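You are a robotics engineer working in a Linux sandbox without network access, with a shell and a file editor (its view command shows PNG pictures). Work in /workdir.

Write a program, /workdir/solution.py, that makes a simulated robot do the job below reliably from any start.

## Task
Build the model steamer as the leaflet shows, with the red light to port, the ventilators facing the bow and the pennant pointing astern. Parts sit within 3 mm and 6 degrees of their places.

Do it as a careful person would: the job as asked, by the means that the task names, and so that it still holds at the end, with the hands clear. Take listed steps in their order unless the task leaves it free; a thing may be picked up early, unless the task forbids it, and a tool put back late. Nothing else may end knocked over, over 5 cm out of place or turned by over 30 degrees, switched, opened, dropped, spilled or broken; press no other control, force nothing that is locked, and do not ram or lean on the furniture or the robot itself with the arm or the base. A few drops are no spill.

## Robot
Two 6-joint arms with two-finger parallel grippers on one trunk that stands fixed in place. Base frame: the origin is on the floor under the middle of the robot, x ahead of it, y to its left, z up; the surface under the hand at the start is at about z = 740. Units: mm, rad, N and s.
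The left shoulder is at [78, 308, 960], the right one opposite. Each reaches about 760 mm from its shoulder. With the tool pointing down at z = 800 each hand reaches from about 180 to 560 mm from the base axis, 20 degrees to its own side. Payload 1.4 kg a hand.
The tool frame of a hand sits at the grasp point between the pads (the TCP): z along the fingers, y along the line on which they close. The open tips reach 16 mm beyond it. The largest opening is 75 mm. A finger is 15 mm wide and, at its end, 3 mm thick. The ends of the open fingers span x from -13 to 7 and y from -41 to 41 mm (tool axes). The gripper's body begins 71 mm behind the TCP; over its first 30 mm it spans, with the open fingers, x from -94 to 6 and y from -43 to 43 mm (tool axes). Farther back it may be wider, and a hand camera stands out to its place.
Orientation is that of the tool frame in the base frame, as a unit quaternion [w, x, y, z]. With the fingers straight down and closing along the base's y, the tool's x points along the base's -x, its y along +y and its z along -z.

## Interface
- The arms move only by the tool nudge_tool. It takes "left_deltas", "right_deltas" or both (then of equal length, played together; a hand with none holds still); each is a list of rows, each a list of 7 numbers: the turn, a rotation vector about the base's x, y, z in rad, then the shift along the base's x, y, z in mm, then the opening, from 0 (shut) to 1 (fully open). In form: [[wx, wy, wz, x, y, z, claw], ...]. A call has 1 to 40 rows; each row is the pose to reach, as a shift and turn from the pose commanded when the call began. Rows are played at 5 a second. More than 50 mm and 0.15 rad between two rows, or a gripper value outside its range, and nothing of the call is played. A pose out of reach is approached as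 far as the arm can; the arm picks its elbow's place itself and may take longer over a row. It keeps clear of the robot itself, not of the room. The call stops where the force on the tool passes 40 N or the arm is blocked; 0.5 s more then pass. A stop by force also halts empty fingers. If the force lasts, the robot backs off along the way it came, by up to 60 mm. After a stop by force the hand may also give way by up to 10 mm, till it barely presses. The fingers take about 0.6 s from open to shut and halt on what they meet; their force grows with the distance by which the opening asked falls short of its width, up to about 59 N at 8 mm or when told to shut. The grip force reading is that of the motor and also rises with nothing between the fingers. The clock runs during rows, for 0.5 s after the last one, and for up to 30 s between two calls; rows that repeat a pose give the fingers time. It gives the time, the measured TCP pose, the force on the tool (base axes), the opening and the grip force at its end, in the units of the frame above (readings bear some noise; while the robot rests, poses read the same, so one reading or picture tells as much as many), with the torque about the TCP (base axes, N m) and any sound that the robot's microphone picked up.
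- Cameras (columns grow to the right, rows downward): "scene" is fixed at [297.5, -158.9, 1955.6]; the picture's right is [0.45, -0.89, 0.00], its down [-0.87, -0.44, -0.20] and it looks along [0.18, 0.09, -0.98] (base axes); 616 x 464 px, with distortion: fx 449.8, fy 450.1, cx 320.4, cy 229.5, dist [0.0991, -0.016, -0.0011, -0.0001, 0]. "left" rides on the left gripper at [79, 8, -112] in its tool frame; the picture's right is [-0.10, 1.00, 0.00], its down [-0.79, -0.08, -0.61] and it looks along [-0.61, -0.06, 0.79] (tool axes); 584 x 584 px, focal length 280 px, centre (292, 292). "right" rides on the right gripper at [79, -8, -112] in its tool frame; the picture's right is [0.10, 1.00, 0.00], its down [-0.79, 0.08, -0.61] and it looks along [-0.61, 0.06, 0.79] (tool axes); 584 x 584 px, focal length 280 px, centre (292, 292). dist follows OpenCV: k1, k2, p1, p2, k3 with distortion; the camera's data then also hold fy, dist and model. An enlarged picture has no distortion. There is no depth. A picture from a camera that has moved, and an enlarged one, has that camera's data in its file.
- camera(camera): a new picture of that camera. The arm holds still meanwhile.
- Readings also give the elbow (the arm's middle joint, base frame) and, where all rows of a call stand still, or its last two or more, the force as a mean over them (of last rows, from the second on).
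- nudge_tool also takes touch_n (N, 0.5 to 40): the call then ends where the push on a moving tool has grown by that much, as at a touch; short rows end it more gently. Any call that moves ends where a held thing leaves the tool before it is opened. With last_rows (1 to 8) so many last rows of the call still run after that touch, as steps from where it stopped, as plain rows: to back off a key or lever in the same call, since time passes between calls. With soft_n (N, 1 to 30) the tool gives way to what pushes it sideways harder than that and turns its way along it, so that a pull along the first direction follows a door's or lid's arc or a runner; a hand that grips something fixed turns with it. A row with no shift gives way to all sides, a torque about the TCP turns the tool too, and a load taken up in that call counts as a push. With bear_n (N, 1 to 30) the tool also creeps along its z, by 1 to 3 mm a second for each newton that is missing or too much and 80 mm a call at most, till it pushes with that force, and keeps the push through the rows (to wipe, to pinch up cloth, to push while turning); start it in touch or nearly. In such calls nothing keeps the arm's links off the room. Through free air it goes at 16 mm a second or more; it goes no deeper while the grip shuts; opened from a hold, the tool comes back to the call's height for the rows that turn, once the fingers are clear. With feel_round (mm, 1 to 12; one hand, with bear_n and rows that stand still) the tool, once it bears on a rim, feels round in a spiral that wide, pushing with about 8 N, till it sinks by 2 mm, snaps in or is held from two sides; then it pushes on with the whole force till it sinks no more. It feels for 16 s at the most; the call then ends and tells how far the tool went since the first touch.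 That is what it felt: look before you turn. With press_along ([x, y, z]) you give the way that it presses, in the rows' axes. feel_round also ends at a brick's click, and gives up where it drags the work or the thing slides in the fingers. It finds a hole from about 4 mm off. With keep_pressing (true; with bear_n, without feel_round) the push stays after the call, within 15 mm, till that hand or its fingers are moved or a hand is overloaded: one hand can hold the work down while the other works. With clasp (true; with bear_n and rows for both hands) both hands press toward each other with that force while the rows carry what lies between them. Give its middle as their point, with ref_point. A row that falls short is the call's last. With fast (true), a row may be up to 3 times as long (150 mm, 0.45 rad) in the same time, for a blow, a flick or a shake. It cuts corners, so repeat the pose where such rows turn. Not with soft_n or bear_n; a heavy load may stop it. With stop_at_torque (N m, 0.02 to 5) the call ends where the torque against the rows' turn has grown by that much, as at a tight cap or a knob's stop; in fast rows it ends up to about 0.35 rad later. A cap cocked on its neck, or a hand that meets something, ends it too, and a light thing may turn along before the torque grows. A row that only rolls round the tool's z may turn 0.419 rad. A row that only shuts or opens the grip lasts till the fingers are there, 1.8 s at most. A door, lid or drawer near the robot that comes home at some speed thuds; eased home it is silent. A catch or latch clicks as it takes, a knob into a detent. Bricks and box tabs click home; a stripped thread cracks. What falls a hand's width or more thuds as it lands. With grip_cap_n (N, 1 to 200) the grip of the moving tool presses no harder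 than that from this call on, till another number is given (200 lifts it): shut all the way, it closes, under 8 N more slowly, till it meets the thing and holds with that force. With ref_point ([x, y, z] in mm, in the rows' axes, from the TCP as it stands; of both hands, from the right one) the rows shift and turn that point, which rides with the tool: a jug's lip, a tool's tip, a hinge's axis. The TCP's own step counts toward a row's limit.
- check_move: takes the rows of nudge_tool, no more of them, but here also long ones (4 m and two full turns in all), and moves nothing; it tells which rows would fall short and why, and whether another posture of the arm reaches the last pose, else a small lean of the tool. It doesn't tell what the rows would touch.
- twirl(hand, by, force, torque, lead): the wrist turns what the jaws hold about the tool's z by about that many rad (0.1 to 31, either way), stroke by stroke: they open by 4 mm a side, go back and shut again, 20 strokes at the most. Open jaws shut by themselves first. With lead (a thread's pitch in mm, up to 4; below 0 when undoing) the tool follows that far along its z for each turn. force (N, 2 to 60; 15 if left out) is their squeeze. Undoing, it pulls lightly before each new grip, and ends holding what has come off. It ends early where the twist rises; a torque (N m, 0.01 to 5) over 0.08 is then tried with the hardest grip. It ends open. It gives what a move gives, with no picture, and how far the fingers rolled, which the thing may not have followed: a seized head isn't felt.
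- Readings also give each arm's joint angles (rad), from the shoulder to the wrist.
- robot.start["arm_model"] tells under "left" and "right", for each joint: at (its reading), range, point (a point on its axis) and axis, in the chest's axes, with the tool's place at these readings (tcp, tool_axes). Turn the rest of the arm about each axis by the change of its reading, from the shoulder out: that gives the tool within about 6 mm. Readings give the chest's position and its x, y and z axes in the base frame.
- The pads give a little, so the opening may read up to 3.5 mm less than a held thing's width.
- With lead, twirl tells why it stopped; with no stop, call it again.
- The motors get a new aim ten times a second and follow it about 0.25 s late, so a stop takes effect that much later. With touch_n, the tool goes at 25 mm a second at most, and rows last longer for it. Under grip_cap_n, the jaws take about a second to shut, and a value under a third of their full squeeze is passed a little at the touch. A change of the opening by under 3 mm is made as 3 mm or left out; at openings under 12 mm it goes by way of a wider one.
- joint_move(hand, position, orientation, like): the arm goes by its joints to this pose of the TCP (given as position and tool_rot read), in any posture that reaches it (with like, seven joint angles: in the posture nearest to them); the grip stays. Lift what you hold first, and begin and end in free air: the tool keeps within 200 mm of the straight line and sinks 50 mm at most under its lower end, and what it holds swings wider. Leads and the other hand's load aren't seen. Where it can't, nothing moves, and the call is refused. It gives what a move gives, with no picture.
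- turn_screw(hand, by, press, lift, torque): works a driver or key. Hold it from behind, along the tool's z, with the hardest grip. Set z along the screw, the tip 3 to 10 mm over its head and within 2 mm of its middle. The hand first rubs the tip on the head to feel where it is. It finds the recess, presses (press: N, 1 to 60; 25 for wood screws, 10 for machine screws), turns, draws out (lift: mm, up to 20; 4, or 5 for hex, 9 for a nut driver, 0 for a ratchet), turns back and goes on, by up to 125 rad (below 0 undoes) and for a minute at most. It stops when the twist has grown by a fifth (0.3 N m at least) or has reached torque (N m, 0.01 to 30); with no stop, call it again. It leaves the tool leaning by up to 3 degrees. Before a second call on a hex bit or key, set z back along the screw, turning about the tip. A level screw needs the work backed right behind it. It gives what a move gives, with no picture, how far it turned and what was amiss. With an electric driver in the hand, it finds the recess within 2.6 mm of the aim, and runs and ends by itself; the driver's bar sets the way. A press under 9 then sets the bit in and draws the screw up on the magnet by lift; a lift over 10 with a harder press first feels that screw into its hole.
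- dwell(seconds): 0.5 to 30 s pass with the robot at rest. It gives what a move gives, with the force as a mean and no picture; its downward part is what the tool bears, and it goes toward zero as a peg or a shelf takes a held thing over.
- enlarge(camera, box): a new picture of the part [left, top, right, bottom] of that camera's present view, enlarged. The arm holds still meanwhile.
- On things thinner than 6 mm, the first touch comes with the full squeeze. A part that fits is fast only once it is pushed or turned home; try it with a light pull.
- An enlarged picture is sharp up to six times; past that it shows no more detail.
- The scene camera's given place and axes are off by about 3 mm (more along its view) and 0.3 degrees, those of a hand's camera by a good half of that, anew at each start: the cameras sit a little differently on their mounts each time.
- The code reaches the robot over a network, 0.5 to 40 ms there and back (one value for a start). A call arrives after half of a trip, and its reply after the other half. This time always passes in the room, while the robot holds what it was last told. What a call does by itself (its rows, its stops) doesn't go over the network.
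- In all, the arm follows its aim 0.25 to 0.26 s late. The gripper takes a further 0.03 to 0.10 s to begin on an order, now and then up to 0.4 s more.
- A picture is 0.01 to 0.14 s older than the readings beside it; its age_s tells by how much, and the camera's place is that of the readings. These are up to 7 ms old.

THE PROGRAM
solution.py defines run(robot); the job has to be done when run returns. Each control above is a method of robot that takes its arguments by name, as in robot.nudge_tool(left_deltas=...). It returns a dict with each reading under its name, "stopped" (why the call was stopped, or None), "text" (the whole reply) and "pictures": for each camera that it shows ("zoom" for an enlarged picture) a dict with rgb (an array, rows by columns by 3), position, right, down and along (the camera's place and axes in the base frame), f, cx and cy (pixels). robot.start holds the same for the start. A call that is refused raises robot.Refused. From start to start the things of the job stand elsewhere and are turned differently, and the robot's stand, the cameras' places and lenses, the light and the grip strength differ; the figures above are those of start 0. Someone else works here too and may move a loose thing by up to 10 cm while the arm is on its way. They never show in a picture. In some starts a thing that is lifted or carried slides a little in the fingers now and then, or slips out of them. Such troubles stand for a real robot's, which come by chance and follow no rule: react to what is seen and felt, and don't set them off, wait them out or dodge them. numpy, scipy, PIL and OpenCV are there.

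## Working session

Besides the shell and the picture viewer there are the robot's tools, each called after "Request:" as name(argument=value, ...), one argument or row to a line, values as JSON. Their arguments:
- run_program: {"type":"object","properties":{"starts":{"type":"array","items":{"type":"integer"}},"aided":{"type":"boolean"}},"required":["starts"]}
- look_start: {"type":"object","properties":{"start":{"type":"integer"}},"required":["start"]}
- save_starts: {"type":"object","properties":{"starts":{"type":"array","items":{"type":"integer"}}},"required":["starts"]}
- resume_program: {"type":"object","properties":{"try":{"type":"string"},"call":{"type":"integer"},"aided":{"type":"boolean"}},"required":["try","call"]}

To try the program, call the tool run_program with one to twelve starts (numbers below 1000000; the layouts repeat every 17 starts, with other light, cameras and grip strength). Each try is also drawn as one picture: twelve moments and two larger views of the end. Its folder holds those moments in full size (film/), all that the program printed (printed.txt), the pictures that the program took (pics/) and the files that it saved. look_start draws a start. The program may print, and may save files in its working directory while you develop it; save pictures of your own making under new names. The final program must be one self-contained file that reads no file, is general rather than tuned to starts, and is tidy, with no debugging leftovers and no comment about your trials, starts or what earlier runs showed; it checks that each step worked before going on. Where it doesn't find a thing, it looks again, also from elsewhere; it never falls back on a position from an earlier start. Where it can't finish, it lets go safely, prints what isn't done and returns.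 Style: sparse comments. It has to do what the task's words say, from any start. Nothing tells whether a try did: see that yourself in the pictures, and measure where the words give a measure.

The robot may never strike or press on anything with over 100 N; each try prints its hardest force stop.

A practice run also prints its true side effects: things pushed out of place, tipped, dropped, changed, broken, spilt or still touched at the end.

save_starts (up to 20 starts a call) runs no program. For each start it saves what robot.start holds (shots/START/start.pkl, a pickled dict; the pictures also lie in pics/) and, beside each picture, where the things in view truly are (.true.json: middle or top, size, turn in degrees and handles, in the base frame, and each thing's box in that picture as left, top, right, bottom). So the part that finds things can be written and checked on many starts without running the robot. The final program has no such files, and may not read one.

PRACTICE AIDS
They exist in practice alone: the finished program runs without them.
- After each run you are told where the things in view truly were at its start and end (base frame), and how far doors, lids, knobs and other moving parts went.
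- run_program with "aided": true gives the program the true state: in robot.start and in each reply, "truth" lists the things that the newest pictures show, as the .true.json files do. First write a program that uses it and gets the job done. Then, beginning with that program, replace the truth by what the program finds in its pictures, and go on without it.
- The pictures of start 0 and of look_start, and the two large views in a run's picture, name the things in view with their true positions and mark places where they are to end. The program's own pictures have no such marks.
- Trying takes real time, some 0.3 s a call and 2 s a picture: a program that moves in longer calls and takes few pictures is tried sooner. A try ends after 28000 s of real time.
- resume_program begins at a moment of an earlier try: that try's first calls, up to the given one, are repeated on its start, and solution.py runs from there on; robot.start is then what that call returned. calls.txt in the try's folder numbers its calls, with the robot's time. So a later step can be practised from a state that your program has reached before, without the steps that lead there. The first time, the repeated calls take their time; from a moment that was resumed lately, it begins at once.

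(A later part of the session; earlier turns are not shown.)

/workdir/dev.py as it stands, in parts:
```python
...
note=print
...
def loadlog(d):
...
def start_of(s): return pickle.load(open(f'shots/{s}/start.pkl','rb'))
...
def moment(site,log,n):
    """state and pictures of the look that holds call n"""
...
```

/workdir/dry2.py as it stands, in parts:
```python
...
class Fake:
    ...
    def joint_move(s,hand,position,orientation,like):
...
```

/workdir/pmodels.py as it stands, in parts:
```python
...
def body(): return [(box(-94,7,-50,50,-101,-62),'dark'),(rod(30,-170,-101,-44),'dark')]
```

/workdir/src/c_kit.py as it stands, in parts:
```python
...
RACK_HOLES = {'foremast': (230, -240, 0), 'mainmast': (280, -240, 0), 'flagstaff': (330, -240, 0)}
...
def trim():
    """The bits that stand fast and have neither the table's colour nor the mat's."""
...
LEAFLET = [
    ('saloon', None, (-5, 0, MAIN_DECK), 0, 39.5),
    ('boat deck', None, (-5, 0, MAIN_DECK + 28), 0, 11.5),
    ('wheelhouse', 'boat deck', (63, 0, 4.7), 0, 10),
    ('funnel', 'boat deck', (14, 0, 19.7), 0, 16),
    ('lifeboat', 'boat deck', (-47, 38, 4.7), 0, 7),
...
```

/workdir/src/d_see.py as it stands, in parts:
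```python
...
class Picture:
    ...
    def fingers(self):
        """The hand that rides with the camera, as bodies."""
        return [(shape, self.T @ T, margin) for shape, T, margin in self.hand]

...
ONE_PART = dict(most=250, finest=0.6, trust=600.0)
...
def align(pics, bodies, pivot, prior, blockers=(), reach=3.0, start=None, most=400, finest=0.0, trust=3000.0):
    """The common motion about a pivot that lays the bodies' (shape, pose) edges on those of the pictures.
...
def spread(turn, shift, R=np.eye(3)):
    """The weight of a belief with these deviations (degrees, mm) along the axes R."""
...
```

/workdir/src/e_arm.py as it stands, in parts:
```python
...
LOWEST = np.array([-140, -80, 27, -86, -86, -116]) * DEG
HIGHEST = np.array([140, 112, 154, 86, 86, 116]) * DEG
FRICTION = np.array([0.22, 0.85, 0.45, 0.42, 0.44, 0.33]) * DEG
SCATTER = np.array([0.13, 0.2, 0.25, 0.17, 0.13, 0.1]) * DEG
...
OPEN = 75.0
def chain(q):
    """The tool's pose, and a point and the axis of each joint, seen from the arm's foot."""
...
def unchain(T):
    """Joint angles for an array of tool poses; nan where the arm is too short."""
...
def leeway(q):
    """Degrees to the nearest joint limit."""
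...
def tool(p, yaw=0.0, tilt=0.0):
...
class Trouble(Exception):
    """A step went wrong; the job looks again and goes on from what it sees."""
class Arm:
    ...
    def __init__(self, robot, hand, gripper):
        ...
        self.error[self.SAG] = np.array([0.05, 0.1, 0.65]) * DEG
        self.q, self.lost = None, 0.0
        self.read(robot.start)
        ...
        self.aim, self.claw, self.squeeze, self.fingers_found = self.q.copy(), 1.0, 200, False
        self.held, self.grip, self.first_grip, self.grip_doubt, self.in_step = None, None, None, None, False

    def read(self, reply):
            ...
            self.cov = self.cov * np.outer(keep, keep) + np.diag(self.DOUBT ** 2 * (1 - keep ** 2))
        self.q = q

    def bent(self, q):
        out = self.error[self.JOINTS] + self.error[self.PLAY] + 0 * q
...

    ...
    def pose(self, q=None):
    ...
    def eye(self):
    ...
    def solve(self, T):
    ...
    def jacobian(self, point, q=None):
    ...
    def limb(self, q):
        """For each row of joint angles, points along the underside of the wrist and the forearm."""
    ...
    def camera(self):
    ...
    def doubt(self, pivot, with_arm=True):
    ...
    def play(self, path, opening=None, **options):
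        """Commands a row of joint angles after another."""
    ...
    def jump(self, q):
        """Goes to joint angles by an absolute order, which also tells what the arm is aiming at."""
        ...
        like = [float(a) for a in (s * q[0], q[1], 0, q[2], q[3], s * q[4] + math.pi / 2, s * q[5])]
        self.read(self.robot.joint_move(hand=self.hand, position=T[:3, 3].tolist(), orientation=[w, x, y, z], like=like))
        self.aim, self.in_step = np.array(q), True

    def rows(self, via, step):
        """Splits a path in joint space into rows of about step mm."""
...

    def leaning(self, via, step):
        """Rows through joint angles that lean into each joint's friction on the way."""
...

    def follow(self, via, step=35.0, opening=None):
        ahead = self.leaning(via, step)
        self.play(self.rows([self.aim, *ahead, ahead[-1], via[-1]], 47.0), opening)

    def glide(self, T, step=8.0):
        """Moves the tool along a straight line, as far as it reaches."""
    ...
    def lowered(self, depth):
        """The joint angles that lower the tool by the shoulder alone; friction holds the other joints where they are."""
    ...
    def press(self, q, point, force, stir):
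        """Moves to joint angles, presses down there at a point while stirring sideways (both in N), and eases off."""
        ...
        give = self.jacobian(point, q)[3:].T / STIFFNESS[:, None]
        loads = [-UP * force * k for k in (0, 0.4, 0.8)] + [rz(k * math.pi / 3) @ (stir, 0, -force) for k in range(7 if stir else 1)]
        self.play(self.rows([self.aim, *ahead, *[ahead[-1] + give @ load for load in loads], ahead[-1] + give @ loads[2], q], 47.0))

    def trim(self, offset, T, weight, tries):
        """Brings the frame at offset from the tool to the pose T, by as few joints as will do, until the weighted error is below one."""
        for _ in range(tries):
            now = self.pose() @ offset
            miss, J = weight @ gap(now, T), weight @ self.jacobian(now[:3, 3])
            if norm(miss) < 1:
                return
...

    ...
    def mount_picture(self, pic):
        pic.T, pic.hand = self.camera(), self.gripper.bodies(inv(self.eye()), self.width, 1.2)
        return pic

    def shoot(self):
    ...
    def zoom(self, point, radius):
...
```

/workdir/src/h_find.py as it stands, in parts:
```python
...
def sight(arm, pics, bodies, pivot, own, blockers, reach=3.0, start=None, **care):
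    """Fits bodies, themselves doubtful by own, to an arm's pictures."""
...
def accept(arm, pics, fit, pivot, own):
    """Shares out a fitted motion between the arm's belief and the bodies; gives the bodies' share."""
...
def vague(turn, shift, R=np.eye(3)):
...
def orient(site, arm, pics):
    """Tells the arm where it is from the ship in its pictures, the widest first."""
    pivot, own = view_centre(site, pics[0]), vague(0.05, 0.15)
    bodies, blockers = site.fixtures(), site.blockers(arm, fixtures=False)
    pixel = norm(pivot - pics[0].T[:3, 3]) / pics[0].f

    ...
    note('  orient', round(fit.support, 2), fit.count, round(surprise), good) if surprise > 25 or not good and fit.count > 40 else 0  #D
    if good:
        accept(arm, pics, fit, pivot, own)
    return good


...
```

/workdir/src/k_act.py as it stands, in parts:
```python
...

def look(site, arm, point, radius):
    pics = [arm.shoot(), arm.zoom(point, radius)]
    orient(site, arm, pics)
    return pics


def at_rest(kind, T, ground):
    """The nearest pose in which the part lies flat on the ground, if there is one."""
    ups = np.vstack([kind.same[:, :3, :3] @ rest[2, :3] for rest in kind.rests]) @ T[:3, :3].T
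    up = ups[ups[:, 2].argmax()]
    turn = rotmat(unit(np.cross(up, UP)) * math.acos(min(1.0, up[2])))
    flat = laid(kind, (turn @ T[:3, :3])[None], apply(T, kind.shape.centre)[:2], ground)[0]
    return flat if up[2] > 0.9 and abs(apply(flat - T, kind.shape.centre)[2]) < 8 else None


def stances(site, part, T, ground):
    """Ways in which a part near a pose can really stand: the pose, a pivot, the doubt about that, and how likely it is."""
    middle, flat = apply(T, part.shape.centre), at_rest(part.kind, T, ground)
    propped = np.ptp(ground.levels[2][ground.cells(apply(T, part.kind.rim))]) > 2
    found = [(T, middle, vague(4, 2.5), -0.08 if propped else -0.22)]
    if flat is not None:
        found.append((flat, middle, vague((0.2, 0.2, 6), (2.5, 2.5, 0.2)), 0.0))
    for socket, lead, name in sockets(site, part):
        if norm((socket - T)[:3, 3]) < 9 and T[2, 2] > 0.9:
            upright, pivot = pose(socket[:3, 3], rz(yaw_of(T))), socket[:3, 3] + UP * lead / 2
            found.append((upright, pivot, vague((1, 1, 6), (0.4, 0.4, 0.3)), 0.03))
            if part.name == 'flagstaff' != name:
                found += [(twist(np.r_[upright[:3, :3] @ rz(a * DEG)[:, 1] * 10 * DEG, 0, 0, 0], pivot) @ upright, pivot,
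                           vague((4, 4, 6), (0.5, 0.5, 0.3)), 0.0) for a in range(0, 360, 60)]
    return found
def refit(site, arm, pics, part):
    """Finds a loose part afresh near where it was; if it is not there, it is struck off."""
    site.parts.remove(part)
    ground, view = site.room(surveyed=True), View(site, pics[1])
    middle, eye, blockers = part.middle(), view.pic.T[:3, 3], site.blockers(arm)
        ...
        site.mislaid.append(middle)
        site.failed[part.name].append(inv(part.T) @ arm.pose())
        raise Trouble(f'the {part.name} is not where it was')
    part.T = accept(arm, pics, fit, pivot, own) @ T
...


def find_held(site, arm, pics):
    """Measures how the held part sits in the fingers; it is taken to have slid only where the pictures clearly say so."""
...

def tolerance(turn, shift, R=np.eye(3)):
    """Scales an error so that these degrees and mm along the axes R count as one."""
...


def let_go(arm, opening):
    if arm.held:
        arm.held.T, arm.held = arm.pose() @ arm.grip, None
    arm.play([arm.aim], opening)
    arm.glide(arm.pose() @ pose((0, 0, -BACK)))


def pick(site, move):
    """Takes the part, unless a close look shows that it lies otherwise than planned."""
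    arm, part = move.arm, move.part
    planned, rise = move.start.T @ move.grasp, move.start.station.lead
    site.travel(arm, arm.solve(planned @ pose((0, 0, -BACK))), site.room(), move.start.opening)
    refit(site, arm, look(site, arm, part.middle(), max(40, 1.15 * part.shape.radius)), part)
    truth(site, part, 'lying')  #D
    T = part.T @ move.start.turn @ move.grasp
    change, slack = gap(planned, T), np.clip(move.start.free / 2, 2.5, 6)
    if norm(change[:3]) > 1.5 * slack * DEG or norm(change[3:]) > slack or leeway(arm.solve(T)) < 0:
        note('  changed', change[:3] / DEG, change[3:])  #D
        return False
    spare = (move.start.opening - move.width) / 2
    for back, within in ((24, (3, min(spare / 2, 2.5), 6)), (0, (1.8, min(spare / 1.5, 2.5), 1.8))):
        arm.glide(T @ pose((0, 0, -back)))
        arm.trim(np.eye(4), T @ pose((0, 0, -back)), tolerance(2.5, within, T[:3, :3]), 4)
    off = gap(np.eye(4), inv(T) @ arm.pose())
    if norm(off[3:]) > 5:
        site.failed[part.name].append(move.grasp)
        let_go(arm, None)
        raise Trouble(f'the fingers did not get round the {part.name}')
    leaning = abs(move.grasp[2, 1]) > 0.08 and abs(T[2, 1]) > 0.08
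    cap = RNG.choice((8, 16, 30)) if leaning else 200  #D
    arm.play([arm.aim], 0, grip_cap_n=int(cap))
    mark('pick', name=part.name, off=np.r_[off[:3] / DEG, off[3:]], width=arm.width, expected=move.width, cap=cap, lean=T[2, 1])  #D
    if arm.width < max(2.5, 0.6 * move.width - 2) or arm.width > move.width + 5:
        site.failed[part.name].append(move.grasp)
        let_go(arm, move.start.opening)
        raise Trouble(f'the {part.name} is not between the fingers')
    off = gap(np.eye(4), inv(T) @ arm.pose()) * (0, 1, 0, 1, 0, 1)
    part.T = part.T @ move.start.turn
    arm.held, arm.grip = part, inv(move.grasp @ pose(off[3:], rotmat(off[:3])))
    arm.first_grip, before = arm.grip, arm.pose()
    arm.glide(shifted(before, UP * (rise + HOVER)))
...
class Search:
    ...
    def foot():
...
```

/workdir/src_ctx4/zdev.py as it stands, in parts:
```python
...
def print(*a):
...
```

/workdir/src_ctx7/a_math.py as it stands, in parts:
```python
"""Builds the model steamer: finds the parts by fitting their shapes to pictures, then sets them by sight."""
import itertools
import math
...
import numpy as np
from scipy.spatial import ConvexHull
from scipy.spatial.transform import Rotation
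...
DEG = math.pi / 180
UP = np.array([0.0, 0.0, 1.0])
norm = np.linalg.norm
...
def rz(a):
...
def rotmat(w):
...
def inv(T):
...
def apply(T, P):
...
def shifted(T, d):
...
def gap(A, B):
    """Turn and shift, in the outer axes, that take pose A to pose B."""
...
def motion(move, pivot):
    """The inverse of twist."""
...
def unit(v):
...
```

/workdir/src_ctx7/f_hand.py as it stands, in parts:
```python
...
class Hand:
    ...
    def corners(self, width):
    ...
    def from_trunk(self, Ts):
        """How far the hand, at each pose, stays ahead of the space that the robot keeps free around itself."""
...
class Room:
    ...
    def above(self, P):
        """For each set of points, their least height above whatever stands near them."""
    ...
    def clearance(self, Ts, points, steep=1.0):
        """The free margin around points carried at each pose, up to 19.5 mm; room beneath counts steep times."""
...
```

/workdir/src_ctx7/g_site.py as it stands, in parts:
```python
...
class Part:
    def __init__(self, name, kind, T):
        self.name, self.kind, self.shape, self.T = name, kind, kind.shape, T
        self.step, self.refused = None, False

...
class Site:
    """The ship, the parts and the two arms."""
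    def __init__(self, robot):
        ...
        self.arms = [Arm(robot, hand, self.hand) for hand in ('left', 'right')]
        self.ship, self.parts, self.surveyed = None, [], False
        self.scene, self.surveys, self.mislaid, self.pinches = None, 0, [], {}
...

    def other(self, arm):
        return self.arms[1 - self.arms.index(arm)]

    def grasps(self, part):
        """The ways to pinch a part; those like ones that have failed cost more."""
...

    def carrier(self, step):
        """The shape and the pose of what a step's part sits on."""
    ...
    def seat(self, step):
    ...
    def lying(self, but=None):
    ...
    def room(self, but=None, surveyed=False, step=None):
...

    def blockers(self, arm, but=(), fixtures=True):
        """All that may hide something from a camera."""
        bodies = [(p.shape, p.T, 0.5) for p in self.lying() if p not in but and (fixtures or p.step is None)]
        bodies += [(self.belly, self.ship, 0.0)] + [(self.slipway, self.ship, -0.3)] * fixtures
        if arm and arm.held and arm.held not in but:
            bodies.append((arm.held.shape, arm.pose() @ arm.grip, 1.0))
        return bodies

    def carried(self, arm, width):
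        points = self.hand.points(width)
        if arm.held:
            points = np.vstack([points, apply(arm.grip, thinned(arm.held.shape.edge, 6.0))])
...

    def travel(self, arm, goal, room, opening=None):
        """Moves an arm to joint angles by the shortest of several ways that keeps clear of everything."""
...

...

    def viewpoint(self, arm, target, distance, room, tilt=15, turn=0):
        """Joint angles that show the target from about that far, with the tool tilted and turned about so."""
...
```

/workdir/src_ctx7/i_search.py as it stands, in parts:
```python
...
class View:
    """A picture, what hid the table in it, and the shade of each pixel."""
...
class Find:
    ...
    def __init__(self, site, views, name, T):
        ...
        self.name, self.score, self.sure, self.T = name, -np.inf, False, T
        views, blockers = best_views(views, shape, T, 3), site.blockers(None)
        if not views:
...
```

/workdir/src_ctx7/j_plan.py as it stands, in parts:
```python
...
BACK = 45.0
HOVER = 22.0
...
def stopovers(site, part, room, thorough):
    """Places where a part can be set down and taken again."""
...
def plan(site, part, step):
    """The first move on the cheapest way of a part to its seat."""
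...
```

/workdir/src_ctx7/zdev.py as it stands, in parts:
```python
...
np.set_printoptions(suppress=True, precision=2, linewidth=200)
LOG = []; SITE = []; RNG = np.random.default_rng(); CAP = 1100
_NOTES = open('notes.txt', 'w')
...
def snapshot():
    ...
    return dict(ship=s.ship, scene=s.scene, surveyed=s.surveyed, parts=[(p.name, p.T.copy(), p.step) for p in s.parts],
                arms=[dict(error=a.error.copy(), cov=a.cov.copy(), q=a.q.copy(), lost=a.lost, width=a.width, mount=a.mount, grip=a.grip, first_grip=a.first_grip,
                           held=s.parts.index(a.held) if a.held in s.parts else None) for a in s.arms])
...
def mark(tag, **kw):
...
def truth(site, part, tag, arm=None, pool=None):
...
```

```bash
cd /workdir && cp -r src src_ctx8 && python3 - <<'E'
import re
def sub(f,a,b,n=1):
    s=open(f).read();assert s.count(a)>=1,(f,a);open(f,'w').write(s.replace(a,b,n))
f='src/e_arm.py'
sub(f,"FRICTION = np.array([0.22, 0.85, 0.45, 0.42, 0.44, 0.33]) * DEG","FRICTION = np.array([0.28, 0.95, 0.5, 0.5, 0.5, 0.4]) * DEG")
sub(f,"self.q, self.lost = None, 0.0","self.q, self.lost, self.bias = None, 0.0, np.zeros(6)")
sub(f,'''    def follow(self, via, step=35.0, opening=None):
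        ahead = self.leaning(via, step)
        self.play(self.rows([self.aim, *ahead, ahead[-1], via[-1]], 47.0), opening)
''','''    def follow(self, via, step=35.0, opening=None, free=True):
        """Moves through joint angles; in free air it learns how far the joints come to rest from their aim."""
        ahead = self.leaning(via, step)
        self.bias *= math.exp(-norm(via[-1] - self.q) / (40 * DEG))
        self.play(self.rows([self.aim, *([*ahead, ahead[-1], via[-1]] - self.bias)], 47.0), opening)
        miss = (self.q - via[-1]) * free
        self.bias = np.clip(self.bias + 0.7 * (miss - np.clip(miss, -SCATTER / 2, SCATTER / 2)), -1.5 * DEG, 1.5 * DEG)
''')
sub(f,'''        self.play(self.rows([self.aim, *ahead, *[ahead[-1] + give @ load for load in loads], ahead[-1] + give @ loads[2], q], 47.0))
''','''        way = [*ahead, *[ahead[-1] + give @ load for load in (*loads, loads[2])], q]
        self.play(self.rows([self.aim, *(way - self.bias)], 47.0))
''')
sub(f,"for k in range(7 if stir else 1)]","for k in range(7)]")
sub(f,'''        for _ in range(tries):
            now = self.pose() @ offset
            miss, J = weight @ gap(now, T), weight @ self.jacobian(now[:3, 3])
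            if norm(miss) < 1:''','''        for tried in range(tries):
            now = self.pose() @ offset
            miss, J = weight @ gap(now, T), weight @ self.jacobian(now[:3, 3])
            if norm(miss) < 1 + 0.12 * tried:''')
f='src/g_site.py'
s=open(f).read()
a=s.index("    def blockers(");b=s.index("    def carried(")
s=s[:a]+'''    def blockers(self, arm, but=(), fixtures=True):
        """All that may hide something from a camera."""
        bodies = [(p.shape, p.T, 0.5) for p in self.lying() if p not in but and (fixtures or p.step is None)]
        bodies += [(self.belly, self.ship, 0.0)] + [(self.slipway, self.ship, -0.3)] * fixtures
        bodies += [(a.held.shape, a.pose() @ a.grip, 1.0) for a in self.arms if a.held and a.held not in but]
        if arm:
            other = self.other(arm)
            bodies += [*self.hand.bodies(other.pose(), other.width, 1.5)[:2], (self.hand.body, other.pose(), 4.0)]
        return bodies

'''+s[b:]
a=s.index("    def travel(");b=s.index("    def viewpoint(")
s=s[:a]+'''    def way(self, arm, goal, room, points):
        """The shortest way to joint angles that keeps the points clear of everything, and how much room it lacks."""
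        def margins(qs):
            Ts = np.array([arm.pose(q) for q in qs])
            return Ts, np.c_[room.clearance(Ts, points), self.hand.from_trunk(Ts) / 4, room.above(arm.limb(qs)) / 4]

        def lack(qs):
            Ts, have = margins(qs)
            gone = norm(Ts[:, None, :3, 3] - ends[:, :3, 3], axis=2)
            return (np.minimum((19, 0, 0), (at_ends - (1.6, 1, 1) + 0.2 * gone[..., None]).min(1)) - have).max(1)
        nodes = np.array([arm.q, goal])
        ends, at_ends = margins(nodes)
        rng = np.random.default_rng(0)
        eased = [shifted(T @ pose((0, 0, -back)), UP * rise) for T in ends for back in (0, 35, 80) for rise in (0, 35, 80, 150)]
        folds = np.array([(0, -7, 0, 0, 0, 0), (0, -18, 0, 0, 0, 0), (0, -24, 20, 0, 0, 0), (0, -40, 25, 0, 0, 0)]) * DEG
        strays = nodes[0] + rng.random((30, 1)) * (goal - arm.q) + rng.normal((0, -25, 0, 0, 0, 0), 18, (30, 6)) * DEG
        more = np.vstack([arm.solve(np.array(eased)), (nodes[:, None] + folds).reshape(-1, 6), strays])
        more = more[(leeway(more) > 0) & (norm(more[:, None] - nodes, axis=2).min(1) > DEG)]
        nodes = np.vstack([nodes, more[lack(more) < 8]])
        costs, lacks = norm(nodes[:, None] - nodes, axis=2) + 0.05, {}
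        while True:
            before, path = dijkstra(costs, False, 1, True)[1], [0]
            while path[-1] != 1:
                path.append(before[path[-1]])
            legs = [(min(leg), max(leg)) for leg in zip(path, path[1:])]
            if all(leg in lacks for leg in legs):
                return nodes[path[1:]], max(lacks[leg] for leg in legs)
            for i, j in set(legs) - set(lacks):
                lacks[i, j] = short = max(0, lack(np.array(arm.rows(nodes[[i, j]], 12.0))).max()) if len(lacks) < 400 else 99
                costs[i, j] = costs[j, i] = costs[i, j] + 0.1 * short + 0.03 * short ** 2

    def travel(self, arm, goal, room, opening=None):
        if np.isnan(goal).any():
            raise Trouble('out of reach')
        if not arm.in_step or np.abs(arm.q - arm.aim).max() > 3 * DEG:
            arm.jump(np.clip(arm.q, LOWEST, HIGHEST))
        via, lack = self.way(arm, goal, room, self.carried(arm, max(opening or 0, arm.width)))
        note('  travel lack', round(lack, 1), len(via)) if lack > 2 else 0  #D
        if lack > 14:
            raise Trouble('no free way')
        arm.follow(via, opening=opening)

    def park(self, arm, watching=False):
        """Takes an arm out of the way, to where it sees the ship from the side or to where it hides nothing from above."""
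        x, y, z, yaw, tilt = (290, 430, 1090, -42, 58) if watching else (180, 560, 1040, 62, 15)
        q = unchain(inv(arm.foot) @ tool((x, y * arm.side, z), yaw * DEG * arm.side, tilt * DEG))
        if np.abs(arm.q - q).max() > 5 * DEG:
            self.travel(arm, q, self.room(), None if arm.held else OPEN)

'''+s[b:]
open(f,'w').write(s)
sub('src/a_math.py',"from scipy.spatial import ConvexHull","from scipy.sparse.csgraph import dijkstra\nfrom scipy.spatial import ConvexHull")
E
cat > t68.py <<'E'
from dev import *
log=loadlog('runs/017_start2');site=Site(NS(start=start_of(2)))
arm,pics=moment(site,log,637)
for p in site.parts:
    if p.name=='stern cabin': p.step=14
part=[p for p in site.parts if p.name=='foremast'][0];m=plan(site,part,15);arm=m.arm
goal=arm.solve(m.start.T@m.grasp@pose((0,0,-BACK)));room=site.room();print(arm.hand,arm.q/DEG,goal/DEG)
t=time.time();via,lack=site.way(arm,goal,room,site.carried(arm,m.start.opening));print(via/DEG,lack,time.time()-t)
for a in site.arms:
  for x,y,z,yaw,tilt in [(290,430,1090,-42,58),(290,430,1040,-42,50),(300,450,1060,-45,50)]:
    q=unchain(inv(a.foot) @ tool((x, y * a.side, z), yaw * DEG * a.side, tilt * DEG));print(q/DEG,leeway(q))
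    T=a.foot@chain(q)[0];C=T@a.mount;print(' cam',C[:3,3],site.hand.from_trunk(T[None]))
    for ship in [(580,-80),(580,20),(630,20),(530,-130)]:
        S=pose((*ship,750),rz(-math.pi/2));P=apply(S,[(-208,0,85),(0,0,130),(178,0,85),(145,0,220),(280,-240,20)]);Q=apply(inv(C),P)
        print('  ',ship,(Q[:,:2]/Q[:,2:]*280+292).round().astype(int).tolist(),Q[:,2].round())
E
export OMP_NUM_THREADS=1 OPENBLAS_NUM_THREADS=1; python3 t68.py
```

```text
right [-65.     0.53  89.68  74.79  -1.11  -2.82] [ 42.7   14.27 135.44  34.61  34.61 -80.59]
[[ 52.57   5.5  119.04  66.3   32.7  -68.91]
 [ 42.7   14.27 135.44  34.61  34.61 -80.59]] 0 0.29261302947998047
[ 55.69   0.92  88.17 102.99  57.18 104.29] -16.98977726986305
 cam [ 192.87  527.6  1083.11] [6.8]
   (580, -80) [[276, 133], [221, 186], [187, 186], [198, 232], [73, 157]] [530. 681. 803. 793. 702.]
   (580, 20) [[317, 110], [245, 174], [204, 176], [216, 227], [80, 142]] [459. 611. 732. 722. 631.]
   (630, 20) [[335, 119], [263, 178], [221, 179], [232, 227], [106, 147]] [493. 645. 767. 757. 666.]
   (530, -130) [[239, 137], [192, 189], [163, 188], [173, 234], [46, 159]] [530. 682. 804. 794. 703.]
[51.48 -3.05 99.79 87.39 49.87 95.4 ] -1.3881462550588703
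 cam [ 193.16  527.34 1052.31] [6.66]
   (580, -80) [[283, 196], [229, 240], [196, 238], [204, 282], [91, 213]] [565. 711. 839. 810. 747.]
   (580, 20) [[321, 178], [252, 231], [212, 230], [222, 278], [99, 201]] [493. 640. 768. 739. 675.]
   (630, 20) [[338, 185], [269, 234], [228, 233], [238, 278], [123, 205]] [528. 675. 803. 774. 710.]
   (530, -130) [[248, 199], [201, 243], [172, 240], [180, 284], [65, 215]] [565. 711. 840. 811. 747.]
[ 52.34   4.8   87.36  96.49  49.44 101.33] -10.49249054184733
 cam [ 208.38  552.28 1072.31] [41.92]
   (580, -80) [[283, 188], [233, 234], [203, 233], [211, 275], [104, 209]] [573. 727. 862. 832. 782.]
   (580, 20) [[318, 168], [255, 224], [218, 225], [227, 271], [110, 197]] [499. 652. 787. 757. 707.]
   (630, 20) [[336, 175], [272, 226], [234, 227], [243, 271], [132, 201]] [532. 685. 820. 790. 740.]
   (530, -130) [[249, 192], [207, 236], [181, 235], [187, 277], [80, 212]] [578. 731. 866. 836. 786.]
[ -55.69    0.92   88.17  102.99  -57.18 -104.29] -16.98977726986305
 cam [ 193.59 -526.59 1083.04] [6.8]
   (580, -80) [[375, 173], [321, 166], [252, 101], [262, 194], [351, -196]] [710. 567. 436. 473. 190.]
   (580, 20) [[393, 183], [349, 179], [297, 127], [303, 207], [411, -65]] [781. 638. 507. 544. 261.]
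   (630, 20) [[376, 186], [331, 182], [278, 134], [285, 209], [363, -29]] [816. 672. 542. 578. 296.]
   (530, -130) [[384, 163], [326, 152], [244, 69], [257, 182], [386, -468]] [639. 496. 366. 402. 119.]
[-51.48  -3.05  99.79  87.39 -49.87 -95.4 ] -1.3881462550588703
 cam [ 193.86 -526.35 1052.07] [6.66]
   (580, -80) [[366, 227], [315, 224], [249, 171], [258, 254], [332, -34]] [745. 596. 471. 489. 233.]
   (580, 20) [[384, 236], [342, 235], [291, 191], [298, 263], [387, 50]] [817. 667. 542. 560. 304.]
   (630, 20) [[368, 238], [325, 237], [274, 197], [281, 264], [347, 74]] [852. 702. 577. 595. 339.]
   (530, -130) [[374, 219], [319, 214], [242, 148], [253, 246], [350, -181]] [675. 525. 400. 418. 162.]
[ -52.34    4.8    87.36   96.49  -49.44 -101.33] -10.49249054184733
 cam [ 209.03 -551.25 1072.07] [41.92]
   (580, -80) [[361, 222], [314, 216], [253, 161], [261, 243], [350, -42]] [763. 606. 475. 494. 242.]
   (580, 20) [[377, 231], [339, 228], [292, 182], [298, 254], [395, 44]] [838. 681. 550. 569. 317.]
   (630, 20) [[362, 232], [322, 230], [274, 188], [280, 255], [355, 66]] [871. 714. 583. 602. 350.]
   (530, -130) [[370, 213], [319, 205], [249, 136], [259, 233], [382, -184]] [693. 536. 405. 424. 172.]
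```

```bash
cd /workdir && cat > t69.py <<'E'
from dev import *
site=Site(NS(start=start_of(2)));a=site.arms[0];rng=np.random.default_rng(0)
P=np.vstack([apply(pose((*s,750),rz(-math.pi/2)),[(-60,0,125),(72,0,125),(178,0,85),(145,0,220),(-150,0,85)]) for s in [(580,-80),(580,20),(630,20),(530,-130)]])
hp=site.hand.corners(75)
def score(q,show=False):
    if leeway(q)<12 or q[2]<70*DEG: return -99+leeway(q)/100
    T=a.foot@chain(q)[0];C=T@a.mount;H=apply(T,hp);Q=apply(inv(C),P);uv=Q[:,:2]/Q[:,2:]*280+292
    ray=P-C[:3,3];w=P-(60,-300,0);h=ray[:,:2]/norm(ray[:,:2],axis=1)[:,None];w=w[:,:2]/norm(w[:,:2],axis=1)[:,None]
    s=np.abs(h[:,0]*w[:,1]-h[:,1]*w[:,0]);d=norm(ray,axis=1)
    pen=max(0,380-H[:,1].min())/20+max(0,1000-H[:,2].min())/20+max(0,H[:,0].max()-560)/20+np.maximum(0,np.abs(uv-(292,150))-(190,85)).sum()/100+(Q[:,2].min()<0)*50
    if show: print((q/DEG).round(),'cam',C[:3,3].round(),'tcp',T[:3,3].round(),'sin',s.min().round(2),s.mean().round(2),'d',d.min().round(),d.max().round(),'uv',uv.min(0).round(),uv.max(0).round(),'pen',round(pen,2),'hand',H.min(0).round(),H.max(0).round())
    return (s/d*500).mean()-pen-0.02*abs(q[5])
for k in range(4):
    qs=LOWEST+rng.random((3000,6))*(HIGHEST-LOWEST);q=max(qs,key=score);b=score(q)
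    for i in range(6000):
        c=q+rng.normal(0,1,6)*DEG*rng.choice((.5,3,10));s=score(c)
        if s>b: q,b=c,s
    score(q,1)
E
export OMP_NUM_THREADS=1 OPENBLAS_NUM_THREADS=1; python3 t69.py
```

```text
[41. 10. 91. 66. 67. 75.] cam [ 319.  519. 1026.] tcp [ 412.  421. 1057.] sin 0.96 0.99 d 476.0 874.0 uv [107.  65.] [266. 203.] pen 0.0 hand [ 267.  380. 1002.] [ 452.  562. 1201.]
[38. 13. 88. 63. 66. 70.] cam [ 339.  519. 1025.] tcp [ 432.  421. 1053.] sin 0.97 0.99 d 464.0 869.0 uv [103.  70.] [261. 205.] pen 0.0 hand [ 292.  380. 1000.] [ 476.  562. 1201.]
[38. 14. 87. 65. 61. 64.] cam [ 322.  514. 1026.] tcp [ 423.  422. 1042.] sin 0.97 0.99 d 471.0 870.0 uv [102. 104.] [270. 215.] pen 0.0 hand [ 276.  381. 1000.] [ 478.  560. 1202.]
[38. 14. 87. 63. 65. 69.] cam [ 338.  518. 1025.] tcp [ 433.  421. 1051.] sin 0.97 0.99 d 464.0 869.0 uv [103.  74.] [263. 206.] pen 0.0 hand [ 293.  380. 1000.] [ 479.  562. 1201.]
```

```bash
cd /workdir && python3 - <<'E'
import re
def sub(f,a,b,n=1):
    s=open(f).read();assert s.count(a)>=1,(f,a);open(f,'w').write(s.replace(a,b,n))
def between(f,a,b,new):
    s=open(f).read();i=s.index(a);j=s.index(b,i) if b else len(s);open(f,'w').write(s[:i]+new+s[j:])
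f='src/e_arm.py'
sub(f,"        self.q = q\n\n    def bent","        self.q, self.oriented = q, False\n\n    def bent")
sub(f,"self.q, self.lost, self.bias = None, 0.0, np.zeros(6)","self.q, self.lost, self.bias, self.mate = None, 0.0, np.zeros(6), None")
sub(f,"        pic.T, pic.hand = self.camera(), self.gripper.bodies(inv(self.eye()), self.width, 1.2)\n",
"""        pic.T = self.camera()
        mate = inv(pic.T) @ self.mate.pose()
        pic.hand = [*self.gripper.bodies(inv(self.eye()), self.width, 1.2),
                    *self.gripper.bodies(mate, self.mate.width, 1.8)[:2], (self.gripper.body, mate, 4.0)]
""")
sub('src/d_see.py','"""The hand that rides with the camera, as bodies."""','"""The hands in a hand camera\'s picture, as bodies."""')
f='src/g_site.py'
sub(f,"        self.ship, self.parts, self.surveyed","        self.arms[0].mate, self.arms[1].mate = self.arms[::-1]\n        self.ship, self.parts, self.surveyed")
between(f,"    def other(","    def grasps(","")
between(f,"    def blockers(","    def carried(",'''    def blockers(self, but=(), fixtures=True):
        """All that may hide something from a camera."""
        bodies = [(p.shape, p.T, 0.5) for p in self.lying() if p not in but and (fixtures or p.step is None)]
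        bodies += [(self.belly, self.ship, 0.0)] + [(self.slipway, self.ship, -0.3)] * fixtures
        return bodies + [(arm.held.shape, arm.pose() @ arm.grip, 1.0) for arm in self.arms if arm.held and arm.held not in but]

''')
between(f,"        x, y, z, yaw, tilt = (290","        if np.abs(arm.q - q)",'''        q = np.array((38, 13, 88, 63, 66, 70) if watching else (64, -14, 69, 110, 0, 2)) * DEG
        q[[0, 4, 5]] *= arm.side
''')
sub(f,"self.step, self.refused = None, False","self.step, self.refused, self.changes = None, False, 0")
sub('src/h_find.py',"site.blockers(arm, fixtures=False)","site.blockers(fixtures=False)")
sub('src/h_find.py',"""    if good:
        accept(arm, pics, fit, pivot, own)
    return good""","""    if good:
        accept(arm, pics, fit, pivot, own)
    arm.oriented = good""")
sub('src/i_search.py',"site.blockers(None)","site.blockers()")
E
cat > t.py <<'E'
from dev import *
site=Site(NS(start=start_of(2)))
for a in site.arms: print(unchain(inv(a.foot) @ tool((180, 560 * a.side, 1040), 62 * DEG * a.side, 15 * DEG))/DEG)
E
python3 t.py; grep -n "orient(\|blockers(\|\.other(" src/*.py
```

```text
[65.23  0.34 89.76 74.92  0.84  3.12]
[-65.23   0.34  89.76  74.92  -0.84  -3.12]
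src/g_site.py:66:    def blockers(self, but=(), fixtures=True):
src/h_find.py:79:def orient(site, arm, pics):
src/h_find.py:82:    bodies, blockers = site.fixtures(), site.blockers(fixtures=False)
src/i_search.py:139:        views, blockers = best_views(views, shape, T, 3), site.blockers()
src/k_act.py:8:    orient(site, arm, pics)
src/k_act.py:42:    middle, eye, blockers = part.middle(), view.pic.T[:3, 3], site.blockers(arm)
src/k_act.py:66:    axes, blockers = np.kron(np.eye(2), R), site.blockers(None)
src/k_act.py:165:    fit = sight(arm, pics[1:], [(shape, T)], goal[:3, 3], own, [b for b in site.blockers(arm) if b[0] is not shape], 1.5)
src/k_act.py:243:    blockers, lead = site.blockers(arm, [part]), LEAFLET[step][4]
src/l_job.py:44:    orient(site, arm, pics)
src/l_job.py:78:    site.park(site.other(arm))
src/l_job.py:148:            site.park(site.other(move.arm))
```

```bash
cd /workdir && cat > ed.py <<'E'
def sub(f,a,b,n=1):
    f='src/'+f+'.py';s=open(f).read();assert s.count(a)>=1,(f,a);open(f,'w').write(s.replace(a,b,n))
def between(f,a,b,new):
    f='src/'+f+'.py';s=open(f).read();i=s.index(a);j=s.index(b,i+1) if b else len(s);open(f,'w').write(s[:i]+new+s[j:])
E
python3 - <<'E'
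from ed import *
sub('g_site',"(64, -14, 69, 110, 0, 2)","(65, 0, 90, 75, 0, 0)")
sub('g_site',"self.step, self.refused, self.changes = None, False, 0","self.step, self.refusals, self.changes = None, 0, 0")
sub('a_math',"import itertools","import copy\nimport itertools")
sub('e_arm',"        self.q, self.oriented = q, False\n","        self.q, self.oriented, self.twin = q, False, None\n")
sub('e_arm',"    def bent(self, q):",'''    def onlooker(self):
        """A copy that finds itself in its pictures without teaching the arm; it lasts until the arm moves."""
        if self.twin is None:
            self.twin = copy.copy(self)
            self.twin.error, self.twin.cov = self.error.copy(), self.cov + np.diag(self.DOUBT ** 2) / 36
        return self.twin

    def bent(self, q):''')
between('e_arm',"        self.read(self.robot.joint_move(","    def rows(",'''        with contextlib.suppress(self.robot.Refused):
            self.read(self.robot.joint_move(hand=self.hand, position=T[:3, 3].tolist(), orientation=[w, x, y, z], like=like))
            self.aim, self.in_step = np.array(q), True

''')
sub('a_math',"import copy\n","import contextlib\nimport copy\n")
f='k_act'
between(f,"def look(","def at_rest(",'''def look(site, arm, point, radius):
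    """A close picture of a point, after a wide one unless the arm has stood still since it found itself."""
    if arm.oriented:
        return [arm.zoom(point, radius)]
    pics = [arm.shoot(), arm.zoom(point, radius)]
    orient(site, arm, pics)
    return pics


def carrier_fit(site, arm, pic, carrier, point):
    """Fits what carries a part to a picture; gives the fit, if it is good, and the carrier's own doubt."""
    shape, T = carrier
    own = (vague(0.1, 0.2) if shape is site.slipway else vague(1, (2, 2, 0.4)) if shape is site.kinds['foremast'].shape
           else vague((0.3, 0.3, 1), (0.5, 0.5, 0.25)))
    fit = sight(arm, [pic], [carrier], point, own, [body for body in site.blockers() if body[0] is not shape], 2.5)
    mark('carrier', hand=arm.hand, support=fit.support, count=fit.count, x=motion(fit.move, point))  #D
    return fit if fit.support > 0.3 and fit.count > 20 else None, own


def look_by(site, arm, carrier, point, radius):
    """A close picture in which the carrier shows where it is believed to be; an empty list if it does not show."""
    pic = look(site, arm, point, radius)[-1]
    fit, _ = carrier_fit(site, arm, pic, carrier, point)
    if fit:
        pic.T = inv(fit.move) @ pic.T
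    return [pic] if fit or arm.oriented else []


''')
sub(f,"View(site, pics[1])","View(site, pics[-1])")
sub(f,"view.pic.T[:3, 3], site.blockers(arm)","view.pic.T[:3, 3], site.blockers()")
sub(f,"        site.failed[part.name].append(inv(part.T) @ arm.pose())\n","")
sub(f,"site.blockers(None)","site.blockers([part])")
between(f,"def tolerance(","def let_go(",'''def find_held_aside(site, arm, carrier, point):
    """Corrects the held part's distance from its own camera by a picture from the other hand."""
    part, hand = arm.held, arm.pose()
    T, pivot = hand @ arm.grip, apply(hand, (0, 0, 8))
    pics = look_by(site, arm.mate.onlooker(), carrier, point, 40)
    if not pics:
        return
    away, pitch = np.r_[0, 0, 0, unit(pivot - arm.camera()[:3, 3])], np.r_[hand[:3, 1], 0, 0, 0] * DEG
    prior = np.linalg.inv(vague(0.5, 0.4) + 2.0 ** 2 * np.outer(away, away) + 1.5 ** 2 * np.outer(pitch, pitch))
    fits = [align(pics, [(part.shape, T)], pivot, prior, site.blockers([part]), 1.8, k * away, **ONE_PART) for k in (0, -2.5, 2.5, -5, 5)]
    fit = max(fits, key=lambda fit: 30 * fit.support - motion(fit.move, pivot) @ prior @ motion(fit.move, pivot) / 2)
    mark('aside', name=part.name, support=fit.support, count=fit.count, x=motion(fit.move, pivot), away=away, T=T, cam=pics[0].T, fit=fit.move)  #D
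    if fit.support > 0.45 and fit.count > 15:
        arm.grip, part.T = inv(hand) @ fit.move @ T, fit.move @ T


def tolerance(turn, shift, R=np.eye(3)):
    """Scales an error so that these degrees and mm along the axes R count as one."""
    return np.kron(np.eye(2), R.T) / np.r_[np.broadcast_to(turn, 3) * DEG, np.broadcast_to(shift, 3)][:, None]


def exceeds(A, B, degrees, mm):
    change = gap(A, B)
    return norm(change[:3]) > degrees * DEG or norm(change[3:]) > mm


''')
between(f,"def let_go(",None,'''def let_go(arm, opening):
    if arm.held:
        arm.held.T, arm.held.refusals, arm.held = arm.pose() @ arm.grip, 0, None
    arm.play([arm.aim], opening)
    arm.glide(arm.pose() @ pose((0, 0, -BACK)))


def pick(site, move, step):
    """Takes the part, unless a close look shows that it lies otherwise than planned, or is home already."""
    arm, part = move.arm, move.part
    planned, rise = move.start.T @ move.grasp, move.start.station.lead
    site.travel(arm, arm.solve(planned @ pose((0, 0, -BACK))), site.room(), move.start.opening)
    refit(site, arm, look(site, arm, part.middle(), max(40, 1.15 * part.shape.radius)), part)
    truth(site, part, 'lying')  #D
    if part.name == LEAFLET[step][0] and not exceeds(part.T, site.seat(step), 360, 3) and seated(site, arm, part, step):
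        return
    T = part.T @ move.start.turn @ move.grasp
    slack = np.clip(move.start.free / 2, 2.5, 6) * (1 + part.changes / 2)
    if exceeds(planned, T, 1.5 * slack, slack) or leeway(arm.solve(T)) < 0:
        note('  changed', gap(planned, T) / (DEG, DEG, DEG, 1, 1, 1))  #D
        part.changes += 1
        return
    part.changes, spare = 0, (move.start.opening - move.width) / 2
    for back, within in ((24, (3, min(spare / 2, 2.5), 6)), (0, (1.8, min(spare / 1.5, 2.5), 1.8))):
        arm.glide(T @ pose((0, 0, -back)))
        arm.trim(np.eye(4), T @ pose((0, 0, -back)), tolerance(2.5, within, T[:3, :3]), 6)
    off = gap(np.eye(4), inv(T) @ arm.pose())
    if norm(off[3:]) > 5:
        let_go(arm, None)
        raise Trouble(f'the fingers did not get round the {part.name}')
    leaning = abs(move.grasp[2, 1]) > 0.08 and abs(T[2, 1]) > 0.08
    arm.play([arm.aim], 0, grip_cap_n=30 if leaning else 200)
    mark('pick', name=part.name, off=np.r_[off[:3] / DEG, off[3:]], width=arm.width, expected=move.width, lean=T[2, 1])  #D
    if arm.width < max(2.5, 0.6 * move.width - 2) or arm.width > move.width + 5:
        note('  width', arm.width)  #D
        let_go(arm, move.start.opening)
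        raise Trouble(f'the {part.name} is not between the fingers')
    off = gap(np.eye(4), inv(T) @ arm.pose()) * (0, 1, 0, 1, 0, 1)
    part.T = part.T @ move.start.turn
    arm.held, arm.grip = part, inv(move.grasp @ pose(off[3:], rotmat(off[:3])))
    arm.grip_doubt, before = vague((1.5, 2.5, 1.5), (1.2, 0.5, 1.2)), arm.pose()
    arm.grasp = move.grasp
    arm.glide(shifted(before, UP * (rise + HOVER)))
    middle = apply(arm.pose() @ arm.grip, part.shape.centre)
    if not find_held(site, arm, [arm.shoot(), arm.zoom(middle, max(30, part.shape.radius))]) and rise < 5:
        arm.follow([arm.solve(before)], 8.0, free=False)
        let_go(arm, move.start.opening)
        raise Trouble(f'the {part.name} cannot be made out in the fingers')


def aim_at(site, arm, station, goal, close=True):
    """Looks at the held part and at what is to carry it; gives the part's goal as now seen."""
    part = arm.held
    foot = apply(arm.pose(), arm.grip[:3, 3])
    top = min(part.shape.high[2], 45)
    radius = max(38, norm(part.shape.high[:2]) + 12, (norm(foot - goal[:3, 3]) + top) / 2 + 8)
    pics = look(site, arm, (goal[:3, 3] + foot + top * UP) / 2, radius)
    if not find_held(site, arm, pics) and station.lead:
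        raise Trouble(f'the {part.name} cannot be made out in the fingers')
    if not station.lead:
        return goal
    shape, T = site.carrier(station.step) if station.step is not None else (site.slipway, site.ship)
    entry = goal[:3, 3] + UP * station.lead
    fit, own = carrier_fit(site, arm, pics[-1], (shape, T), entry)
    move = accept(arm, pics, fit, entry, own) if fit else np.eye(4)
    if close:
        find_held_aside(site, arm, (shape, move @ T), entry)
    return pose(goal[:3, 3] + apply(move, entry) - entry, move[:3, :3] @ goal[:3, :3])


class Search:
    """Where the seat may really lie, about the place where it was seen."""

    def __init__(self, ray):
        self.spots = np.mgrid[-6:6.1:0.5, -6:6.1:0.5].reshape(2, -1).T
        along = self.spots @ ray
        self.chance = (1 + (along / 2.2) ** 2 + ((self.spots ** 2).sum(1) - along ** 2) / 1.7 ** 2) ** -2.5
        self.catch = np.exp(-(norm(self.spots[:, None] - self.spots, axis=2) / 1.7) ** 2)

    def best(self):
        return np.r_[self.spots[(self.catch @ self.chance).argmax()], 0]

    def missed(self, spot):
        self.chance *= 1 - 0.8 * np.exp(-(norm(self.spots - spot, axis=1) / 1.4) ** 4)


def insert(site, move, planned):
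    """Brings the held part onto its pegs or into its hole; where it rests on them, it lifts and tries beside."""
    arm, kind, station = move.arm, move.part.kind, move.goal.station
    lead, grip, goal, search = station.lead, arm.grip, planned, None
    spin = 20 if kind.round else 50 / kind.pegs_apart if kind.pegs_apart else 1.5
    in_hole = move.part.name in RACK_HOLES

    def foot():
        return apply(arm.pose(), arm.grip[:3, 3])

    def height():
        return foot()[2] - goal[2, 3]

    def entered(within):
        return height() < lead - 2.5 and norm((foot() - goal[:3, 3])[:2]) < within
    for attempt in range(10):
        if attempt % 3 == 0:
            arm.glide(shifted(goal, UP * (lead + 9)) @ inv(arm.grip))
            goal = aim_at(site, arm, station, planned)
            if exceeds(grip, arm.grip, 6, 7):
                arm.glide(shifted(arm.pose(), UP * HOVER))
                return False
        search = search or Search(unit((goal - arm.camera())[:2, 3]))
        if height() < lead + 3:
            arm.follow([arm.lowered(height() - lead - 8)], 4.0)
        slope = arm.jacobian(foot())[3:, 1]
        slope /= slope[2]
        within = tolerance((2, 2, spin), (0.7, 0.7, 4))
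        within[3:5, 5] = -slope[:2] / 0.7
        n = site.robot.n  #D
        arm.trim(arm.grip, shifted(goal, UP * (lead - 1) + slope * 9 + search.best()), within, 8)
        landing = (foot() - goal[:3, 3] - slope * (height() - lead + 1))[:2]
        e0, n = gap(goal, arm.pose() @ arm.grip), site.robot.n - n  #D
        truth(site, move.part, 'hover', arm)  #D
        arm.press(arm.lowered(height() - lead + 7), foot(), 2.0, 1.6 if attempt else 0.8)
        e1 = gap(goal, arm.pose() @ arm.grip)  #D
        mark('peck', name=move.part.name, step=station.step, attempt=attempt, lead=lead, aside=search.best(), landing=landing, e0=e0, e1=e1, trims=n, q=arm.q, goal=goal)  #D
        note(f'  peck {attempt} n{n} lead {lead} land', landing.round(1), 'rot', (e0[:3] / DEG).round(1), f'h {e0[5]:.0f} ->', e1[3:].round(1))  #D
        if entered(5):
            for _ in range(2 + int(lead / 20)):
                q = arm.solve(pose(foot() + UP * max(station.drop - 1 - height(), -15), goal[:3, :3]) @ inv(arm.grip))
                if height() > station.drop + 3 and leeway(q) > -4:
                    arm.press(q, foot(), 1.5, 0.8)
            e3 = gap(goal, arm.pose() @ arm.grip)  #D
            deep = in_hole and height() < lead - 9
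            goal = aim_at(site, arm, station, planned)
            note(f'  in drop {station.drop} h {e3[5]:.1f} seen', (gap(goal, arm.pose() @ arm.grip) / (DEG, DEG, DEG, 1, 1, 1)).round(1))  #D
            if entered(8 if deep else 3):
                return True
            arm.glide(shifted(arm.pose(), UP * (lead + 9 - height())))
        search.missed(landing)
    arm.glide(shifted(goal, UP * (lead + HOVER)) @ inv(arm.grip))
    raise Trouble(f'the {move.part.name} does not go home')


def measure(site, arm, part, step):
    """Fits a part to its seat in a picture from each hand; gives the seat, the fit and how far off the part is."""
    T = min(site.seat(step) @ part.kind.same, key=lambda T: norm(T[:3, :3] - part.T[:3, :3]))
    foot, middle, lead = T[:3, 3], apply(T, part.shape.centre), LEAFLET[step][4]
    pics = [pic for eye in (arm, arm.mate.onlooker()) for pic in look_by(site, eye, site.carrier(step), middle, max(38, 1.1 * part.shape.radius))]
    if not pics:
        raise Trouble('the ship cannot be made out')
    prior = spread((1.5, 1.5, 1.5 if part.kind.pegs_apart else 8), (0.8, 0.8, 3))
    starts = [np.zeros(6), *[np.r_[0, 0, 0, UP * h] for h in (3, min(6, lead), min(12, lead))]]
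    starts += [np.r_[UP * a * DEG, 0, 0, 0] for a in (-30, -12, 12, 30) if len(part.kind.same) == 1 and not part.kind.pegs_apart]
    fits = [align(pics, [(part.shape, T)], foot, prior, site.blockers([part]), 2.0, start, **ONE_PART) for start in starts]
    fit = max(fits, key=lambda fit: fit.support * fit.count ** 0.25 * (1.06 if fit is fits[0] else 1))
    off = motion(fit.move, foot)
    mark('seated', name=part.name, step=step, support=fit.support, count=fit.count, off=off, cams=[pic.T for pic in pics], T=T)  #D
    note(f'  seated {part.name} sup {fit.support:.2f} n {fit.count} v{len(pics)}', (off / (DEG, DEG, DEG, 1, 1, 1)).round(1))  #D
    return T, fit, max(norm(off[3:]) / 2.3, norm(off[:2]) / (4.5 * DEG), abs(off[2]) / (4 * DEG) * (not part.kind.round))


def seated(site, arm, part, step):
    """Tells whether a part is seen home on its seat and turned the right way, and notes that."""
    T, fit, off = measure(site, arm, part, step)
    clear = fit.support > 0.4 and fit.count > 15
    part.T, part.step = (T, step) if clear and off < 1 else (fit.move @ T if clear else part.T, None)
    note('  NOT home') if part.step is None else 0  #D
    return part.step is not None


def place(site, move):
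    """Carries the held part to the move's goal and leaves it there, unless it has slid and needs a new plan."""
    arm, part, station = move.arm, move.part, move.goal.station
    planned, grip = move.goal.T @ move.grasp @ arm.grip, arm.grip
    site.travel(arm, arm.solve(shifted(planned, UP * (station.lead + HOVER)) @ inv(arm.grip)), site.room())
    goal = aim_at(site, arm, station, planned, False)
    if exceeds(grip, arm.grip, 3, 3.5):
        note('  slid', gap(grip, arm.grip) / (DEG, DEG, DEG, 1, 1, 1))  #D
        return
    if not station.lead:
        arm.glide(shifted(goal, UP * 5) @ inv(arm.grip))
        arm.trim(arm.grip, shifted(goal, UP * 5), tolerance((2, 2, 5), (3, 3, 2.5)), 4)
        arm.follow([arm.lowered(gap(goal, arm.pose() @ arm.grip)[5] + 2.5)], 2.5, free=False)
    elif not insert(site, move, planned):
        return
    let_go(arm, move.goal.opening)
    if station.step is None:
        site.stopovers[part.name] += 1
        part.T = pose(station.after.T[:3, 3] + (part.T - goal)[:3, 3] * (1, 1, 0) * (not station.lead), (station.after.T @ move.goal.turn)[:3, :3])
    else:
        part.T = move.goal.T
        seated(site, arm, part, station.step)
        truth(site, part, 'placed')  #D
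''')
sub('e_arm',"self.held, self.grip, self.first_grip, self.grip_doubt, self.in_step","self.held, self.grasp, self.grip, self.grip_doubt, self.in_step")
sub('zdev',"first_grip=a.first_grip,","grip_doubt=a.grip_doubt,")
sub('zdev',"CAP = 1100","CAP = 1500")
E
```

```text
(no output)
```

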